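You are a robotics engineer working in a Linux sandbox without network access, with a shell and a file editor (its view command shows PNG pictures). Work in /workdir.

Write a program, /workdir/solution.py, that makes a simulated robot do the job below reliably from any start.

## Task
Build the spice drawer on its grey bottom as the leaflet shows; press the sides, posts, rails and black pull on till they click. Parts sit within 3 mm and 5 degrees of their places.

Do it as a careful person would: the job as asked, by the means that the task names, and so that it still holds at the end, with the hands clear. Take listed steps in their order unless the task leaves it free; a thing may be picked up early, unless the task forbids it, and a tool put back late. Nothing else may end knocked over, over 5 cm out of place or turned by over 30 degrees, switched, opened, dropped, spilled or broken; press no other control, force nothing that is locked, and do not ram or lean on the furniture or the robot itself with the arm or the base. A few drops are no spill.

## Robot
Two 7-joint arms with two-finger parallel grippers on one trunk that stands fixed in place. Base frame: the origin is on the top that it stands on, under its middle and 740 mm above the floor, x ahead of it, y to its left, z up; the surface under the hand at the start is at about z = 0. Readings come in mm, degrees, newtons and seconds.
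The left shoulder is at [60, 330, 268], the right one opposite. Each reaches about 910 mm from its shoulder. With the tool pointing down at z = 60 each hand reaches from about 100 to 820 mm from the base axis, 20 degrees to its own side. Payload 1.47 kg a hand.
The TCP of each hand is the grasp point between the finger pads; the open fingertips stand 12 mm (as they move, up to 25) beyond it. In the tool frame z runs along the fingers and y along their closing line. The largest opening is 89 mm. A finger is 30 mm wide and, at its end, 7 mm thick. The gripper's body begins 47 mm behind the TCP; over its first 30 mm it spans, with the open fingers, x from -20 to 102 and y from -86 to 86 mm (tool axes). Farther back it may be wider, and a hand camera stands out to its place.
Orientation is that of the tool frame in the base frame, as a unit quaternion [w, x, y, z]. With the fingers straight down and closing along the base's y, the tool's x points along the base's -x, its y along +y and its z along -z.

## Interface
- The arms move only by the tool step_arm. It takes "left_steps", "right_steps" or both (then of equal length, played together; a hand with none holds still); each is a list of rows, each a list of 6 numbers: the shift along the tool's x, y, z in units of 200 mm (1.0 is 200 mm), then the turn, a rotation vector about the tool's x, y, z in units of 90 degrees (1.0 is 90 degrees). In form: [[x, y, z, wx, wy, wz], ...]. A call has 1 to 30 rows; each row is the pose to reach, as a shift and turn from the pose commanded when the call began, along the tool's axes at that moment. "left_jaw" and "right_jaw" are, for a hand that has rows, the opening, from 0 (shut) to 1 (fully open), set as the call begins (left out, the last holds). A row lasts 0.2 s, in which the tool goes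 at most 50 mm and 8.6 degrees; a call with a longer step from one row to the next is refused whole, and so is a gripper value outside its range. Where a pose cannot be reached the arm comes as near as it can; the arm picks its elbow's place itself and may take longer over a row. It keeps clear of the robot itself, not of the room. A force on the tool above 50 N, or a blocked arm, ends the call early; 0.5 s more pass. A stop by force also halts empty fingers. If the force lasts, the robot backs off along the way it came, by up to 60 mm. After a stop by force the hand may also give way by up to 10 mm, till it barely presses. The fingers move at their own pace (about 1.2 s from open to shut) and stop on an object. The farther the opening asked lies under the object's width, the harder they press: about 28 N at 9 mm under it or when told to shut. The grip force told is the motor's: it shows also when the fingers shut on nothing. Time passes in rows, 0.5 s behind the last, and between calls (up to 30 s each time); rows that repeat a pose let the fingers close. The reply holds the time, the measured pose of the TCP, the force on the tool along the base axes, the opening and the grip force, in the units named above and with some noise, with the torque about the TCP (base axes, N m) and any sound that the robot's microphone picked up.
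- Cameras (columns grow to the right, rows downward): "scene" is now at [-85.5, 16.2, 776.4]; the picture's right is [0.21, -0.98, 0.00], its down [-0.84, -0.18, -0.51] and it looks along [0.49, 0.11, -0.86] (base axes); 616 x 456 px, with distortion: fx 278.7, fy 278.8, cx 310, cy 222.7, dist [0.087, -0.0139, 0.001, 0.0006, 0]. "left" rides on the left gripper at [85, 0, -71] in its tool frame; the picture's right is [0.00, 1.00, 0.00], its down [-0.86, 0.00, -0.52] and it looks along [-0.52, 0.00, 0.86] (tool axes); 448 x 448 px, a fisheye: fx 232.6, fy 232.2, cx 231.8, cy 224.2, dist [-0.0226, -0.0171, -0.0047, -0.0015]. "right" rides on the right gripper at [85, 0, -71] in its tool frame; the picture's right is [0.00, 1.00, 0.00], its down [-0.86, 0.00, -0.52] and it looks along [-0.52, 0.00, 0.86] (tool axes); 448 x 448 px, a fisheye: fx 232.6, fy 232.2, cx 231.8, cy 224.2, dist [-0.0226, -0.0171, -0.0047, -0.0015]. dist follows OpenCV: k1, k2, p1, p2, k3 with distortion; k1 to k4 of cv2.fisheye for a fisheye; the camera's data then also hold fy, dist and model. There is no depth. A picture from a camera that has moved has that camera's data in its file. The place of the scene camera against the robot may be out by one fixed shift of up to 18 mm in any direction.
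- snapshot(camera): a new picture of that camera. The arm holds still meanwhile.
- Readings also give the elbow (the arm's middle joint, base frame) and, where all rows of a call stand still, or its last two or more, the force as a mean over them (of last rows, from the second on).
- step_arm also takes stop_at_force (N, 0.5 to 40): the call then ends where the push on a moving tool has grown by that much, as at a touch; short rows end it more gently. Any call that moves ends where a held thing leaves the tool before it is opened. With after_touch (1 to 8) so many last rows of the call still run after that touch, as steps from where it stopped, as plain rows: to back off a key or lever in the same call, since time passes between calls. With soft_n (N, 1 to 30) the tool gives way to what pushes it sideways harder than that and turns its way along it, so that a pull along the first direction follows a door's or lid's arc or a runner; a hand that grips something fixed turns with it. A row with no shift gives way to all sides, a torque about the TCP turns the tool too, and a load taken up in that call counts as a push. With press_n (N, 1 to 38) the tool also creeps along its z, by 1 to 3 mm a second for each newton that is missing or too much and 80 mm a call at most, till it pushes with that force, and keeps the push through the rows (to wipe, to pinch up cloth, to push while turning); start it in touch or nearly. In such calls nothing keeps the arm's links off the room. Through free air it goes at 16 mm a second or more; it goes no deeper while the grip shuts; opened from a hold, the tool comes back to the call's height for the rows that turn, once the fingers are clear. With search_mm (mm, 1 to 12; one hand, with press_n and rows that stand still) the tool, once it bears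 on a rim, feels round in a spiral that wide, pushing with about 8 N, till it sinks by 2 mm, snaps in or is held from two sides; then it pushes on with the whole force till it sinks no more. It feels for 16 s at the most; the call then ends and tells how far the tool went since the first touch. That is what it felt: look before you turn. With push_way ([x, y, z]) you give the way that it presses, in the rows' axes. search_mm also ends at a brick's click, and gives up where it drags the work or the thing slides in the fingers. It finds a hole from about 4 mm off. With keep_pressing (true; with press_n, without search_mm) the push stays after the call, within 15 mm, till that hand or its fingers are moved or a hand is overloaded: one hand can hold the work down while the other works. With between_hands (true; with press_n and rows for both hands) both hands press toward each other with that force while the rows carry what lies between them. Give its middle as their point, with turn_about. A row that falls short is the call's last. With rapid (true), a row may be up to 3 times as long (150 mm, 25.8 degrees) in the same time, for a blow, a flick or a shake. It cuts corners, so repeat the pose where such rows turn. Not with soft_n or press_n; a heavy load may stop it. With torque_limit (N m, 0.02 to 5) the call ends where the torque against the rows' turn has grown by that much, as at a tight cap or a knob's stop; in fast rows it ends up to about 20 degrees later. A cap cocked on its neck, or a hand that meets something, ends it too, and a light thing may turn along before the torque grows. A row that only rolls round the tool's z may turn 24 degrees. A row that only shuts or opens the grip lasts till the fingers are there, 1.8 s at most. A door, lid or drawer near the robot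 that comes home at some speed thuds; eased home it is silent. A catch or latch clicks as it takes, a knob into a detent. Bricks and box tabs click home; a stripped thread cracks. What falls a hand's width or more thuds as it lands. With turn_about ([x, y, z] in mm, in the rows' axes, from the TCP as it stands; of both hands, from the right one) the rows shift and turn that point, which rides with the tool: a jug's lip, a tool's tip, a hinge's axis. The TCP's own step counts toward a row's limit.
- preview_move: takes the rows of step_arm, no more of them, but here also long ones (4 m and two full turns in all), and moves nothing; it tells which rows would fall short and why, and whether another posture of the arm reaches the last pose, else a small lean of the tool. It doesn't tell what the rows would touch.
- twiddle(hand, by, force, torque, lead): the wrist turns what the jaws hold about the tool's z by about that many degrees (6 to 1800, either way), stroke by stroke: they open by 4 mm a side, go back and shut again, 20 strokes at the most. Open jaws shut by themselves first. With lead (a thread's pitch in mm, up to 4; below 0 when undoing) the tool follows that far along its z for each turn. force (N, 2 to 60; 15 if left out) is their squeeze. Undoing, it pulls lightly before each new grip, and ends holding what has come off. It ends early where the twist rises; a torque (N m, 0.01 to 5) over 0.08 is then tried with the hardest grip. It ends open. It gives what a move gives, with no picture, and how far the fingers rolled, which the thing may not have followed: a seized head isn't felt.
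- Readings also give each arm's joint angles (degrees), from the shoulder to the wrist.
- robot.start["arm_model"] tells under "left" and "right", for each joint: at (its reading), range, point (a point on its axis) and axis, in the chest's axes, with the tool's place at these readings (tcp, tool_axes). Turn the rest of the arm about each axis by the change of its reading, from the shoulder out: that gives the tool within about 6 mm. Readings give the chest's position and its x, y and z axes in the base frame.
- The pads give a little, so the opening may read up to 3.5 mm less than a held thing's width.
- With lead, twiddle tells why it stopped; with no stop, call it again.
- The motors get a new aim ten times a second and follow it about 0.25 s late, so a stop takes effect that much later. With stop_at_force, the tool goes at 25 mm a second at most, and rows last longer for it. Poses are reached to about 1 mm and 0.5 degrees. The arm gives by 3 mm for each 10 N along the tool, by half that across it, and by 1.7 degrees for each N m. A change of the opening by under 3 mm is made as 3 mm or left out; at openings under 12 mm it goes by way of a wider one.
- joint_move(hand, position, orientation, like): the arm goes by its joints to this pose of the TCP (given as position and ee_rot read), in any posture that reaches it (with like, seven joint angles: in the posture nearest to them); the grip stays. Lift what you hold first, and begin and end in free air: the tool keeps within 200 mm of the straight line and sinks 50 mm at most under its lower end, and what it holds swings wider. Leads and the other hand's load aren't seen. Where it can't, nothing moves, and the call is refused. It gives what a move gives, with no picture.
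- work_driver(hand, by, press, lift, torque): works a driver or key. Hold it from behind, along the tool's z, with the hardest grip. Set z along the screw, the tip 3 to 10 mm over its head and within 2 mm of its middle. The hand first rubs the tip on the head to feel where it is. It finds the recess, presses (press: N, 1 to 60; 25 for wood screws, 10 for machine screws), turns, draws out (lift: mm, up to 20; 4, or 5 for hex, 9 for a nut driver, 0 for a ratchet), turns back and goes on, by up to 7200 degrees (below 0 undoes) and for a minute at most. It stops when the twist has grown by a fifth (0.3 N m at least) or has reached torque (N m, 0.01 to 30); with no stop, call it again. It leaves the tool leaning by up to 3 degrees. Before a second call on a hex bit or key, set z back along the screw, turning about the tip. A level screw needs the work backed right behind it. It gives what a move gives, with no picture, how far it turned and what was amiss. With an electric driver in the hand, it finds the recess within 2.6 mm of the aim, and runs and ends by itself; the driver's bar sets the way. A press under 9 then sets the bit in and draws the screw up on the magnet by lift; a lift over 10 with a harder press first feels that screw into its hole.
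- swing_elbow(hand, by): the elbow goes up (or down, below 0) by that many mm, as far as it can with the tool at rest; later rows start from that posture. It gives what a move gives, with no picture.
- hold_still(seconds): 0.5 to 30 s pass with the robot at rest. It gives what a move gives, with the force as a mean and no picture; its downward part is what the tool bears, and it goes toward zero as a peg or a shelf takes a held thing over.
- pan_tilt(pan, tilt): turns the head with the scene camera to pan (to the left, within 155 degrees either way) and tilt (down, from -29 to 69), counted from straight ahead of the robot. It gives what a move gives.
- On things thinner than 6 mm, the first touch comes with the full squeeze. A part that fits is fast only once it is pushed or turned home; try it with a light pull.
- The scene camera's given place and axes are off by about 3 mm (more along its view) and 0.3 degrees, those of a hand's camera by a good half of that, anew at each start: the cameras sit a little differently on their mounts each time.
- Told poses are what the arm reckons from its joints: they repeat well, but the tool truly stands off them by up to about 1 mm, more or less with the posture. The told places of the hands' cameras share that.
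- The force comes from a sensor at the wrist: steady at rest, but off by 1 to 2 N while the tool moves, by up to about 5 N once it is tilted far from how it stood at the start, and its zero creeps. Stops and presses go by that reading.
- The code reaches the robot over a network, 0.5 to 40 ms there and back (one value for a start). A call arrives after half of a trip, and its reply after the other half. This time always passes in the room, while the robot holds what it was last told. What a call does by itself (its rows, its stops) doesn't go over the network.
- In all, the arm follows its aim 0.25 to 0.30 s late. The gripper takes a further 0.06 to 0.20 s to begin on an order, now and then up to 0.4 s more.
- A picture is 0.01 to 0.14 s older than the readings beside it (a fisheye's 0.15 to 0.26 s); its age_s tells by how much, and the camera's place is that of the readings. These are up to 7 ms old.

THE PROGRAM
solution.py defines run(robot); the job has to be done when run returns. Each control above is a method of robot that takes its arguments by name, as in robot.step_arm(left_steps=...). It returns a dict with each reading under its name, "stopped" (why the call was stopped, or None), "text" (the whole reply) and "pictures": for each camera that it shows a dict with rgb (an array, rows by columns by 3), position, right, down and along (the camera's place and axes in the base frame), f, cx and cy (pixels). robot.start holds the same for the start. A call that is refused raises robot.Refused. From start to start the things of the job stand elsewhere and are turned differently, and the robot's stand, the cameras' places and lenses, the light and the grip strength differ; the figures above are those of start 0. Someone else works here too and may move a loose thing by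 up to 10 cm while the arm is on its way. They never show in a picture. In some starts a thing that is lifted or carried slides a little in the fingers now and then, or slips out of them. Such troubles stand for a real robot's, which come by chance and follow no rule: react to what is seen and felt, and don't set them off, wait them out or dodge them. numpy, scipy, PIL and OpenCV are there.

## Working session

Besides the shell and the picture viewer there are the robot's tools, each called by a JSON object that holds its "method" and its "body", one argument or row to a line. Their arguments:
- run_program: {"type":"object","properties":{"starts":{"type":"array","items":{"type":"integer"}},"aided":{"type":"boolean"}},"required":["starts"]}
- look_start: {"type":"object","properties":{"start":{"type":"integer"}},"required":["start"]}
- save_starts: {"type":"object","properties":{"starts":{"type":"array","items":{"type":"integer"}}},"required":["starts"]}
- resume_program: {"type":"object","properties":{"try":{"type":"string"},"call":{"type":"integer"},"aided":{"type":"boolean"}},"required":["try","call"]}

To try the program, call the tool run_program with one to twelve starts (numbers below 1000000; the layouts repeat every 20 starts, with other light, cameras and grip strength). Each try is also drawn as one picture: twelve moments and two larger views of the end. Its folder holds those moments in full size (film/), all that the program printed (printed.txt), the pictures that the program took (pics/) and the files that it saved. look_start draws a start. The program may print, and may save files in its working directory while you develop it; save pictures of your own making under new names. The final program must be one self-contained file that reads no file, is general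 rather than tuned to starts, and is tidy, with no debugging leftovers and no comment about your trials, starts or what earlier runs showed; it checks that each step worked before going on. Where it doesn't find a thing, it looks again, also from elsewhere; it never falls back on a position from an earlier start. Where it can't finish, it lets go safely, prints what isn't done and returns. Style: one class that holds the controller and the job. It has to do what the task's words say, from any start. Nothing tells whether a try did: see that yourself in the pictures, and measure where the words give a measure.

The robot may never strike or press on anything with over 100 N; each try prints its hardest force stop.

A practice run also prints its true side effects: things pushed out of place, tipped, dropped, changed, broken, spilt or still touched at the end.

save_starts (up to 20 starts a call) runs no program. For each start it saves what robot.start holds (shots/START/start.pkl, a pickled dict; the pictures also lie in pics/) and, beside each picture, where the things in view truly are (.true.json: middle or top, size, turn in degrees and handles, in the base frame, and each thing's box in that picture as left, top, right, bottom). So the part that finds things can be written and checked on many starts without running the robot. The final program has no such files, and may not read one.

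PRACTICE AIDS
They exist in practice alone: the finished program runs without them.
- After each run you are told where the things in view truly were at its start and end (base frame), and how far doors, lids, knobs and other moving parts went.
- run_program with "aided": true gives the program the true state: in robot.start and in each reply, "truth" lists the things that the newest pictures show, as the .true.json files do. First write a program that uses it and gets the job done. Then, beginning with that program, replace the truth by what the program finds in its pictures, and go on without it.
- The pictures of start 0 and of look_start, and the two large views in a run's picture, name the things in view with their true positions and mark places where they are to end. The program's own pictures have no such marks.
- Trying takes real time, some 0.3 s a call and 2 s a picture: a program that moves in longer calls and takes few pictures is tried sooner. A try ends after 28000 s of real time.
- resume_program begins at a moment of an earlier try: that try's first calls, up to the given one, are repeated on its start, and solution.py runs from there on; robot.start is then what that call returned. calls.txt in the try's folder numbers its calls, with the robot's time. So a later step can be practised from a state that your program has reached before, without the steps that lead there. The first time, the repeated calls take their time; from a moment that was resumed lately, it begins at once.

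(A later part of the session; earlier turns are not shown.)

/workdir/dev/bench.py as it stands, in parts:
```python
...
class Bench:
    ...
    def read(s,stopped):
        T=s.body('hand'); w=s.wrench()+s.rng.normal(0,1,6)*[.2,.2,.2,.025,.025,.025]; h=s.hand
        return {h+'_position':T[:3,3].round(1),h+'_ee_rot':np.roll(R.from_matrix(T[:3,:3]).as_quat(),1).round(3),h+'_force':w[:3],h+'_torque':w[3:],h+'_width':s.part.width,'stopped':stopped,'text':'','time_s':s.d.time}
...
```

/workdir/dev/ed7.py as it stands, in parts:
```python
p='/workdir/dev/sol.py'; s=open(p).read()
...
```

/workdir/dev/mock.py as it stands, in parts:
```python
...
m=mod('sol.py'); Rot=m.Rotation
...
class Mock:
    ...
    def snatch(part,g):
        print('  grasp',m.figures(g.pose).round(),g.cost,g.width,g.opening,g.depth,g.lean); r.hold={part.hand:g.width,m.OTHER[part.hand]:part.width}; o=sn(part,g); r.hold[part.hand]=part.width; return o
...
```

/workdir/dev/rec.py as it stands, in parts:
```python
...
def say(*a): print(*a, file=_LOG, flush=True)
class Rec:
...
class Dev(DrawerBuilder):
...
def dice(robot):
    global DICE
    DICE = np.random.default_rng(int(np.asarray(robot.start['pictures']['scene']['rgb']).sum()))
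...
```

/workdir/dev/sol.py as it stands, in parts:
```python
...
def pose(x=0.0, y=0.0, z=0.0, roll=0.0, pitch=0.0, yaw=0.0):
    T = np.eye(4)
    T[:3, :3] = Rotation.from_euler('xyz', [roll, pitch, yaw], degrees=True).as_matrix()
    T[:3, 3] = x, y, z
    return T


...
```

```bash
cd /workdir && cat dev/rec.py; cat dev/x9.py; cat dev/x7.py; cat dev/x11.py; cat dev/mock.py; cat dev/hv.py; cat dev/ov.sh dev/rl.sh
```

```text
# ---- development only
import pickle, sys, time, warnings
warnings.filterwarnings('ignore', 'Gimbal')
np.set_printoptions(precision=2, suppress=True, linewidth=170)
_LOG = open('dev.txt', 'w')
def say(*a): print(*a, file=_LOG, flush=True)
class Rec:
    def __init__(s, r): s.r = r; s.start = r.start; s.Refused = r.Refused; s.f = open('rec.pkl', 'wb'); pickle.dump(r.start, s.f); s.n = 0; s.truth = None
    def __getattr__(s, name):
        def call(**kw):
            out = getattr(s.r, name)(**kw); s.n += 1
            pickle.dump((name, kw, out), s.f); s.f.flush()
            if out.get('truth'): s.truth = out['truth']
            if out.get('heard'): say('      heard', out['heard'], out.get('time_s'))
            if out.get('stopped'): say('      STOP', out['stopped'])
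            if 'out of reach' in out.get('text', ''): say('      SHORT', [l for l in out['text'].split('\n') if 'out of reach' in l])
            return out
        return call
_fit = fit
def fit(view, strokes, T, span, slack, solids):
    f = _fit(view, strokes, T, span, slack, solids)
    who = sys._getframe(1).f_code.co_name
    if who not in ('<listcomp>', 'attempt', 'find_bottom', 'calibrate'): say('   fit', who, figures(inv(T) @ f.pose), '%.2f' % f.score, len(getattr(f, 'hits', ())))
    return f
_near = search_near
def search_near(form, views, relief, guesses, *a):
    f = _near(form, views, relief, guesses, *a); b, part = NOW; C = f.pose @ form.core
    if relief: say('  R   found', figures(inv(b.drawer[part.hand]) @ C).round(), 'share %.2f' % f.share, b.true(part, C[:3, 3]))
    else: say('  R   in hand', figures(inv(guesses[0] @ form.core) @ C).round(1), 'share %.2f' % f.share)
    return f
class Dev(DrawerBuilder):
    def go(s, hand, *a, **k):
        ok = super().go(hand, *a, **k)
        fr = sys._getframe(1); who = fr.f_code.co_name; l = fr.f_locals
        if who == 'press' and 'height' not in l: say('     #%d press' % s.robot.n, (s.tool(hand) - l['T'])[:3, 3].round(1), s.load(hand)[:3].round(1))
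        if who == 'sound' and l.get('height') == 3: say('     #%d insert' % s.robot.n, 'err', figures(s.held.grip @ inv(s.aim[hand]) @ s.tool(hand) @ inv(s.held.grip)), s.load(hand)[:3].round(1))
        return ok
    def feel(s, part, seat, gate, ends):
        o = super().feel(part, seat, gate, ends)
        M = inv(seat) @ s.tool(part.hand) @ inv(part.grip)
        e = moved(M, np.array([[-gate.half, 0, gate.edge], [gate.half, 0, gate.edge]])) - [[-gate.half, 0, gate.edge + gate.height], [gate.half, 0, gate.edge + gate.height]]
        f = lambda a: ' '.join('%4.1f' % v for v in a)
        say('     #%d g%g aim' % (s.robot.n, gate.height), f(np.delete(ends.T.ravel(), 1)), '| is', f(np.delete(e.T.ravel(), 1)), '| F', f(np.r_[o[:, 0].sum(), o.T.ravel()[2:]]))
        return o
    def fit_part(s, part):
        say(part.name, s.reply['time_s'], '#%d' % s.robot.n)
        super().fit_part(part)
        if STOP_AFTER == part.name: raise RuntimeError('dev stop')
    def true(s, part, near):
        key = next(v for k, v in {'post': 'post', 'side': 'side', 'back': 'back', 'front': 'front', 'oak': 'oak div', 'walnut': 'walnut', 'rail': 'gallery', 'pull': 'pull'}.items() if k in part.name)
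        ts = [t for t in s.robot.truth or [] if key in t['name']]
        t = min(ts, key=lambda t: norm(t['centre'] - near)) if ts else None
        return t and 'err %s tilt %s' % ((near - t['centre']).round(1), t['tilt'])
    def pick(s, part):
        ok = super().pick(part)
        if ok and part.name in DROPS and s.holding(part):
            DROPS.remove(part.name); u = DICE.uniform; hand = part.hand
            if u() < FAR:
                T = at_height(s.aim[hand], s.safe_height(part)); s.go(hand, T)
                L = line(T, at_height(s.seat(part) @ part.grip, T[2, 3]), 10); T = L[int(u() * len(L))]
            else:
                T = raised(s.aim[hand], u(10, 110)); s.go(hand, T); k = (T[2, 3] - (part.home @ part.grip)[2, 3]) / 120
                T = pose(u(-15, 15) * k, u(-15, 15) * k) @ T @ pose(roll=u(-20, 20) * k, pitch=u(-6, 6) * k, yaw=u(-10, 10) * k)
            s.go(hand, T); s.set_jaw(hand, FULL_OPENING); say('  R DROPPED', part.name, '#%d' % s.robot.n, figures(inv(part.home @ part.grip) @ T).round())
        return ok
    def orbit(s, hand, spot, relief):
        r = super().orbit(hand, spot, relief); say('  R orbit #%d' % s.robot.n, moved(inv(s.drawer[hand]), spot).round()); return r
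    def hunt(s, part, *a):
        global NOW
        NOW = s, part; return super().hunt(part, *a)
    def snatch(s, part, g, case):
        say('  R grasp #%d cost %.1f w %.0f open %.0f depth %.0f lean %.0f tilt %.0f' % (s.robot.n, g.cost, g.width, g.opening, g.depth, g.lean, np.degrees(np.arccos(-g.pose[2, 2]))), 'mid' * (not g.handy))
        r = super().snatch(part, g, case); say('  R snatch', r, s.reply[part.hand + '_width'], 'short %.1f' % -(inv(g.grip) @ part.grip)[2, 3]); return r
    def hang(s, part, *a):
        r = super().hang(part, *a); say('  R hang', r, '#%d' % s.robot.n, s.reply[OTHER[part.hand] + '_width']); return r
    def take_over(s, part, *a):
        r = super().take_over(part, *a); say('  R take_over', r, '#%d' % s.robot.n, s.reply[part.hand + '_width'], 'reversed' * bool(part.grip[0, 0] < 0)); return r
    def fetch(s, *a):
        try: return super().fetch(*a)
        except Exception as e: say('  R EXC', repr(e)); raise
    def lay_down(s, hand):
        say('  R lay_down', '#%d' % s.robot.n); super().lay_down(hand)
    def drag(s, hand, p):
        say('  R drag #%d' % s.robot.n, p.shift.round(), 'cost %.1f tilt %.0f' % (p.cost, np.degrees(np.arccos(-p.pose[2, 2])))); super().drag(hand, p)
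    def retrieve(s, part, suspect=False):
        t = s.reply['time_s']; say('  R retrieve', part.name, '#%d' % s.robot.n); r = super().retrieve(part, suspect); say('  R retrieved', r, '%.0f s' % (s.reply['time_s'] - t)); return r
    def solve_mount(s, hand):
        r = super().solve_mount(hand); say('   mount', hand, figures(s.mount[hand]), ); return r
    def insert(s, part, seat, first=0):
        r = super().insert(part, seat, first); say('   felt', None if r is None else figures(inv(seat) @ r), 'grip', figures(part.grip @ DOWN)); return r
    def sound(s, part, rim, **k):
        z = part.grip[2, 3]; super().sound(part, rim, **k)
        if part.grip[2, 3] != z: say('   SLID by touch %.1f #%d' % (part.grip[2, 3] - z, s.robot.n))
    def holding(s, part):
        ok = super().holding(part)
        if not ok and s.held is part and sys._getframe(1).f_code.co_name != 'grip':
            say('   NOT HOLDING in', sys._getframe(1).f_code.co_name, s.reply[part.hand + '_width'])
        return ok
    def see_drawer(s, view, part):
        if s.robot.truth and s.held:
            N = view.tool @ inv(part.grip)
            t = min(s.robot.truth, key=lambda t: norm(np.array(t['centre']) - N[:3, 3] + (0, 0, 20)))
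            say('   TRUE', t['name'], moved(inv(N), np.array(t['centre'], float)).round(1), 'tilt', t.get('tilt'))
        return super().see_drawer(view, part)
    def fasten(s):
        say('FASTEN', s.joints(), s.reply['time_s'], '#%d' % s.robot.n); r = super().fasten(); say('   fastened', r, s.joints()); return r
    def check(s, part):
        r = super().check(part)
        if not r: say('   CHECK FAILED')
        return r
    def straighten(s, hand):
        n = s.robot.n; super().straighten(hand)
        if s.robot.n > n: say('   straightened', np.round(s.reply[hand + '_joint angles']))
    def withdraw(s, *a):
        r = super().withdraw(*a)
        if not r: say('   ROCKED #%d' % s.robot.n)
        return r
    def put_back(s, part):
        say('   SET DOWN #%d' % s.robot.n); super().put_back(part)
    def push_home(s, part, *a):
        say('   push_home', part.name, a, 0); return super().push_home(part, *a)
STOP_AFTER = None; DROPS = []; FAR = 0.2; DICE = None
def dice(robot):
    global DICE
    DICE = np.random.default_rng(int(np.asarray(robot.start['pictures']['scene']['rgb']).sum()))
def run(robot):
    Dev(Rec(robot)).run()
def resumed(robot):
    b = Dev(Rec(robot)); d = pickle.load(open('/workdir/dev/state.pkl', 'rb'))
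    for p, q in zip(b.parts, d.pop('parts')): p.__dict__.update(q)
    held = d.pop('held'); b.held = next((p for p in b.parts if p.name == held), None); b.__dict__.update(d)
    return b
def staged(robot, run, name):
    """A builder as it was in an earlier run when it worked on the named part."""
    KS = {2:(305,170),8:(305,170),9:(305,170),14:(305,170),15:(305,170),4:(355,20),19:(355,20),11:(355,70),18:(355,70),12:(305,220),13:(305,20),17:(305,70)}
    K = KS.get(int(run.split('start')[1]) % 20, (355, 120)); b = Dev(Rec(robot))
    b.kit = dict.fromkeys(SIGN, pose(K[0] + 18, K[1], 31)); b.drawer = dict(b.kit)
    for h, v in re.findall(r'mount (\w+) \[(.*)\]', open(f'/workdir/runs/{run}/dev.txt').read()): b.mount[h] = pose(*map(float, v.split()))
    k = [p.name for p in b.parts].index(name)
    for n, p in enumerate(b.parts):
        p.home = p.place = b.drawer[p.hand] @ p.rack; p.grip = b.choose_grip(p)
        if n < k: p.done, p.place = True, b.seat(p); b.heard += ['snap'] * bool(p.clicks)
    return b, b.parts[k]

def run(robot):
    dice(robot); b = Dev(Rec(robot))
    b.run()

def run(robot):
    global FAR
    FAR = 0.15
    dice(robot); b = Dev(Rec(robot))
    names = [str(n) for n in DICE.choice([p.name for p in b.parts], 3, replace=False)]
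    say('plan', names); DROPS.extend(names)
    b.run()

def run(robot):
    b, p = staged(robot, '043_start87', 'pull'); hand = p.hand
    p.place = b.seat(p); tips = pose(z=FINGERTIPS + 5) @ DOWN
    for x, y, slant in [(0, 7, (0, 0)), (0, 7, (0, 0.2)), (0, 7, (0, -0.2)), (0, 7, (0.2, 0)), (0, 7, (-0.2, 0)), (35, 7, (0, 0)), (-35, 7, (0, 0)), (0, 1, (0, 0)), (0, 13, (0, 0))]:
        T = p.place @ pose(x, y) @ tips; n = len(b.heard); say('TRY', x, y, slant)
        b.travel(hand, raised(T, 4), 0, height=0); b.tare(hand)
        b.press(hand, T, 45, slant=np.array(slant), listen=True); b.go(hand, raised(T, 6), hold=2)
        if 'snap' in b.heard[n:]: break
    b.go(hand, raised(T, 60)); b.look(hand)
"""Dry run of the recovery on a robot that only tracks poses."""
from cases import *
import kin, replay, copy, warnings
warnings.filterwarnings('ignore')
m=mod('sol.py'); Rot=m.Rotation
start,calls=replay.load('032_start100'); PIC=next(o for n,k,o in calls if n=='snapshot')['pictures']; PIC=list(PIC.values())[0]
class Mock:
    class Refused(Exception): pass
    def __init__(s): s.start=dict(start); s.T={}; s.w={'left':89,'right':89}; s.q={h:np.array(start[h+'_joint angles']) for h in m.SIGN}; s.hold={}; s.j={}; s.n=0
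    def out(s):
        o=dict(start,stopped=None,text='',time_s=s.n); s.n+=1
        for h,T in s.T.items():
            o[h+'_position']=T[:3,3].tolist(); o[h+'_ee_rot']=np.roll(Rot.from_matrix(T[:3,:3]).as_quat(),1).tolist(); o[h+'_width']=s.w[h]; o[h+'_finger_force']=28*(s.j.get(h)==0 and s.w[h]>0); o[h+'_joint angles']=s.q[h]
        return o
    def reach(s,h,T,q0,tag):
        q,e=kin.ik(h,T[:3,3],T[:3,:3],np.array(q0,float)); s.q[h]=q
        if e>3 or tag=='jm': print('   ',tag,sys._getframe(3).f_code.co_name,sys._getframe(4).f_code.co_name,h,m.figures(T).round(),q.round(),'UNREACHED %.0f'%e if e>3 else '')
    def step_arm(s,**k):
        for h in m.SIGN:
            if h+'_steps' in k:
                prev=T0=s.T[h]
                for r in k[h+'_steps']:
                    D=m.pose(*np.array(r[:3])*200); D[:3,:3]=Rot.from_rotvec(np.array(r[3:])*90,degrees=True).as_matrix(); T=T0@D
                    d=m.inv(prev)@T; v=Rot.from_matrix(d[:3,:3]).as_rotvec(degrees=True)
                    assert m.norm(d[:3,3])<50 and (m.norm(v)<8.6 or m.norm(v[:2])<.01 and m.norm(d[:3,3])<.01 and m.norm(v)<24),(d,v); prev=T
                s.T[h]=T; s.reach(h,T,s.q[h],'row')
                if h+'_jaw' in k: s.j[h]=k[h+'_jaw']; s.w[h]=max(k[h+'_jaw']*89,s.hold.get(h,0))
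        return s.out()
    def joint_move(s,hand,position,orientation,like):
        T=m.pose(*position); T[:3,:3]=Rot.from_quat(np.roll(orientation,-1)).as_matrix(); s.T[hand]=T; s.reach(hand,T,like,'jm'); return s.out()
    def snapshot(s,camera):
        E=s.T[camera]@m.pose(85,0,-71); R=E[:3,:3]
        return dict(pictures={camera:dict(PIC,position=E[:3,3],right=R@(0,1,0),down=R@(-.86,0,-.52),along=R@(-.52,0,.86))})
for name,place in (('left side',m.pose(-10,230,3,roll=90,yaw=10)),('back',m.pose(-10,-400,2,roll=-90,yaw=170)),('post 1',m.pose(20,-290,-11,pitch=90,yaw=40)),('pull',m.pose(-130,-300,-16,roll=180,yaw=-10))):
    r=Mock(); b=m.DrawerBuilder(r); b.drawer=dict.fromkeys(m.SIGN,m.pose(323,70,31))
    for h in m.SIGN: b.unwind(h,b.parking(h))
    for p in b.parts: p.home=p.place=b.drawer['left']@p.rack
    part=next(p for p in b.parts if p.name==name)
    for p in b.parts[:b.parts.index(part)] if 0 else []: pass
    for p in b.parts:
        if p is part: break
        p.done=True; p.place=b.seat(p)
    part.grip=b.choose_grip(part); place=b.drawer['left']@place; print(name)
    state={'p':place}
    _n=getattr(m,'_n',m.search_near); m._n=_n
    def near(form,views,relief,g,h,*a):
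        if name=='pull': _n(form,views,relief,g,h,*a)
        return m.Record(pose=g[0],share=.6)
    m.search_about,m.search_near=(lambda *a:[state['p']]),near
    pb=b.put_back
    def put_back(part): pb(part); state['p']=part.home; r.hold={}
    b.put_back=put_back
    sn=b.snatch
    def snatch(part,g):
        print('  grasp',m.figures(g.pose).round(),g.cost,g.width,g.opening,g.depth,g.lean); r.hold={part.hand:g.width,m.OTHER[part.hand]:part.width}; o=sn(part,g); r.hold[part.hand]=part.width; return o
    b.snatch=snatch
    print(b.retrieve(part, False),r.n)
r.hold={"right":20}; b.set_jaw("right",0); b.lay_down("left")
"""Offline hunt tools: rebuilds the builder's state from a recorded run."""
import sys, re; sys.path.insert(0,'/workdir/dev')
import cam, cv2, numpy as np
from replay import *
np.set_printoptions(precision=1,suppress=True,linewidth=170)
KS={0:(355,120),1:(355,120),3:(355,120),5:(355,120),6:(355,120),7:(355,120),10:(355,120),16:(355,120),2:(305,170),8:(305,170),9:(305,170),14:(305,170),15:(305,170),4:(355,20),19:(355,20),11:(355,70),18:(355,70),12:(305,220),13:(305,20),17:(305,70)}
class One:
    class Refused(Exception): pass
    def __init__(s,start): s.start=start
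    def snapshot(s,camera): return s.out
def state(m,run,name):
    s,c=load(run); K=KS[int(run.split('start')[1])%20]; b=m.DrawerBuilder(One(s)); b.drawer=dict.fromkeys(m.SIGN,m.pose(K[0]+18,K[1],31))
    for h,v in re.findall(r'mount (\w+) \[(.*)\]',open(f'/workdir/runs/{run}/dev.txt').read()): b.mount[h]=m.pose(*map(float,v.split()))
    k=[p.name for p in b.parts].index(name)
    for n,p in enumerate(b.parts):
        p.home=p.place=b.drawer[p.hand]@p.rack; p.grip=b.choose_grip(p)
        if n<k: p.done,p.place=True,b.seat(p)
    return b,b.parts[k],c
def view(b,c,n):
    b.reply=next(o for nm,k,o in c[n-2::-1] if nm!='snapshot'); b.robot.out=c[n-1][2]
    return b.look(c[n-1][1]['camera'])
def orbit(b,c,end):
    ns=[n for n in range(end-8,end+1) if c[n-1][0]=='snapshot']; return [view(b,c,n) for n in ns]
def show(views,cols=2,S=1.6,draw=None):
    ims=[]
    for v in views:
        im=np.ascontiguousarray((255*(v.raw/255.)**0.7).astype(np.uint8)[...,::-1])
        im[v.known>0]=im[v.known>0]//2+np.array([110,0,0],np.uint8); im[np.max(v.edges,0)>0.4*np.max(v.edges)]=(0,0,255)
        im=cv2.resize(im,None,fx=S,fy=S,interpolation=cv2.INTER_NEAREST)
        if draw: draw(im,v,S)
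        ims.append(im[:int(362*S)])
    cam.sheet(ims,cols,'a')
#!/bin/bash
# overview of runs: dev/ov.sh 025
for d in /workdir/runs/$1*; do echo "== $(basename $d)"; awk '
/^[a-zF]/ {name=$1 ($2 ~ /^[0-9]$/ ? $2 : ($3 ~ /^[0-9]$/ ? $3 : "")); if ($1=="left"||$1=="right") name=substr($1,1,1) $2; if ($1=="FASTEN") name="FASTEN" $2; printf " | %s", name}
/heard/ {s=$0; n=gsub(/snap/,"",s); for(i=0;i<n;i++) printf " S"; n=gsub(/pop/,"",s); for(i=0;i<n;i++) printf " P"; if (s ~ /thud/) printf " THUD"}
/SLID/ {printf " slid%s", $4}
/felt None/ {printf " fail"}
/SET DOWN/ {printf " regrip"}
/NOT HOLDING/ {printf " DROP"}
/push_home/ {printf " <%s%s>", substr($2,1,1), substr($3,1,1)}
/fastened/ {printf " =%s", $3}
/STOP/ {printf " stop"}
/SHORT/ {printf " short"}
END {print ""}' $d/dev.txt; done
#!/bin/bash
# recovery log: dev/rl.sh 033_start13[01]   (only the last find of each hunt)
for d in /workdir/runs/$1*; do echo "== $(basename $d)"; grep -E "^ +R |SHORT|CHECK|felt None|SET DOWN|50 N" $d/dev.txt | grep -v "R orbit" | sed -E 's/ +/ /g; s/\[ /[/g; s/ \]/]/g; s/-0\. /0 /g; s/\. / /g; s/\.\]/]/g; s/^ R//; s/; the commanded.*//; s/ grip \[.*//; s/ err / e/; s/share //; s/ cost / c/' | awk '/^ found/ {f=$0; n++; next} {if (n) print f, "(" n ")"; n=0; print} END {if (n) print f, "(" n ")"}' | cut -c1-120 | awk '/^ (snatch|hang|take_over|in hand|retrieved|felt|SET|lay_down|grasp|drag)/ {printf " |%s", $0; next} {printf "\n%s", $0} END {print ""}' | grep -v '^$'; done
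```

```bash
cd /workdir/dev && python - <<'E'
s=open('mock.py').read()
s=s.replace("b.drawer=dict.fromkeys(m.SIGN,m.pose(323,70,31))","b.drawer=dict.fromkeys(m.SIGN,m.pose(323,70,31)); b.kit=dict(b.drawer)")
s=s.replace("def snatch(part,g):","def snatch(part,g,case):").replace("o=sn(part,g)","o=sn(part,g,case)")
open('mock.py','w').write(s)
E
time python mock.py 2>&1 | tail -50
```

```text
    jm unwind <module> left [340. 450. 280. 180.   0.   0.] [-23. -34.   0. 139.  -0.  75. -23.] 
    jm unwind <module> right [ 340. -420.  280.  180.    0.    0.] [-18. -37.  -0. 141.   0.  76. -18.] 
left side
  grasp [280. 323.  39. 180.   4.  10.] 6.545420355402655 56.0 74.22009349939435 21.531161517442158 3.6700325620363152
    jm hang rerack left [380.   0. 300.  -0.  86. -90.] [ 16.  -8.  -0. 149. 105.  83.  37.] 
    jm unwind hang right [380.  -5. 455. 180.   0.   0.] [ 45.   1.  -0.  78.   0. 101.  45.] 
    jm unwind take_over right [ 340. -420.  280.  180.    0.    0.] [-18. -37.  -0. 141.   0.  76. -18.] 
    jm unwind rerack left [380.  60. 330. 180.   0.   0.] [ 40. -12.  -0. 113.   0.  79.  40.] 
    jm unwind rerack left [305. 260. 300. 180.   0.   0.] [ 16. -45.   0. 142.  -0.  83.  16.] 
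    jm unwind rerack left [305. 260. 250. 180.   0.   0.] [ 16. -45.   0. 151.  -0.  75.  16.] 
False 75
    jm unwind <module> left [340. 450. 280. 180.   0.   0.] [-23. -34.   0. 139.  -0.  75. -23.] 
    jm unwind <module> right [ 340. -420.  280.  180.    0.    0.] [-18. -37.  -0. 141.   0.  76. -18.] 
back
  grasp [ 323. -303.   37.  180.    0.  -10.] 2.3245648053329986 56.0 73.8713308676507 21.968834955777243 0.0
    jm hang rerack right [380.   0. 300. -90.  90.   0.] [ 17. -10.  -0. 149. 103.  79.  40.] 
    jm unwind hang left [380.   4. 479. 180.   0.   0.] [ 46.   4.   0.  70.   0. 106.  46.] 
    jm unwind take_over left [340. 450. 280. 180.   0.   0.] [-23. -34.   0. 139.  -0.  75. -23.] 
    jm unwind rerack right [380. -60. 330. 180.   0.   0.] [ 40. -12.  -0. 113.   0.  79.  40.] 
    jm unwind rerack right [ 305. -282.  300. -180.    0. -180.] [  11.  -46.   -0.  143.    0.   84. -169.] 
    jm unwind rerack right [ 305. -282.  250.  180.    0.    0.] [ 11. -47.  -0. 151.   0.  76.  11.] 
False 76
    jm unwind <module> left [340. 450. 280. 180.   0.   0.] [-23. -34.   0. 139.  -0.  75. -23.] 
    jm unwind <module> right [ 340. -420.  280.  180.    0.    0.] [-18. -37.  -0. 141.   0.  76. -18.] 
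post 1
  grasp [ 338. -224.   39.  180.   -0.   40.] 6.630118555397479 10.0 26.47995484326654 6.1824226945129155 0.0
    jm hang rerack right [380.   0. 300. -90.  90.   0.] [ 17. -10.  -0. 149. 103.  79.  40.] 
    jm unwind hang left [380.  19. 392. 180.   0.   0.] [44. -5. -0. 95.  0. 90. 44.] 
    jm unwind rerack right [ 340. -420.  280.  180.    0.    0.] [-18. -37.  -0. 141.   0.  76. -18.] 
    jm unwind rerack left [ 365. -120.  300.  180.    0.    0.] [56. 13.  0. 89.  0. 78. 56.] 
    jm unwind rerack left [ 365. -120.  250.  180.    0.    0.] [56. 13.  0. 97.  0. 70. 56.] 
False 49
    jm unwind <module> left [340. 450. 280. 180.   0.   0.] [-23. -34.   0. 139.  -0.  75. -23.] 
    jm unwind <module> right [ 340. -420.  280.  180.    0.    0.] [-18. -37.  -0. 141.   0.  76. -18.] 
pull
  grasp [ 185. -229.   41.  180.   22.  -10.] 10.879878701635263 38.0 56.24325496856893 9.266104940482386 21.925707365511826
    jm hang rerack right [380.   0. 300.  -0.  68.  90.] [ 14.   7.   1. 149. 112. 104.  24.] 
    jm unwind hang left [ 380.   19.  404. -180.    0.  -90.] [ 44.  -4.  -0.  93.   0.  92. -46.] 
    jm unwind take_over left [340. 450. 280. 180.   0.   0.] [-23. -34.   0. 139.  -0.  75. -23.] 
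    jm unwind rerack right [380. -60. 330. 180.   0.   0.] [ 40. -12.  -0. 113.   0.  79.  40.] 
    jm unwind rerack right [ 245. -333.  300.  180.   15.    0.] [ -1. -46.   0. 141.  -0. 100.  -1.] 
    jm unwind rerack right [ 235. -333.  250.  180.    0.    0.] [ -1. -66.  -0. 159.   0.  87.  -1.] 
False 76
    jm unwind lay_down left [ 323. -190.  321.  180.    0.    0.] [63. 22.  0. 73.  0. 85. 63.] 
real	1m9.323s
user	1m2.473s
sys	0m1.015s
```

```bash
cd /workdir && cat > dev/x12.py <<'E'

def run(robot):
    global FAR
    FAR = 0.15
    dice(robot); b = Dev(Rec(robot))
    w = np.array([4.0 if 'post' in p.name else 2.0 if 'divider' in p.name else 0.5 for p in b.parts])
    names = [str(n) for n in DICE.choice([p.name for p in b.parts], 1, p=w / w.sum())]
    say('plan', names); DROPS.extend(names)
    b.run()
E
cat dev/sol.py dev/rec.py dev/x12.py > solution.py
```

```text
(no output)
```

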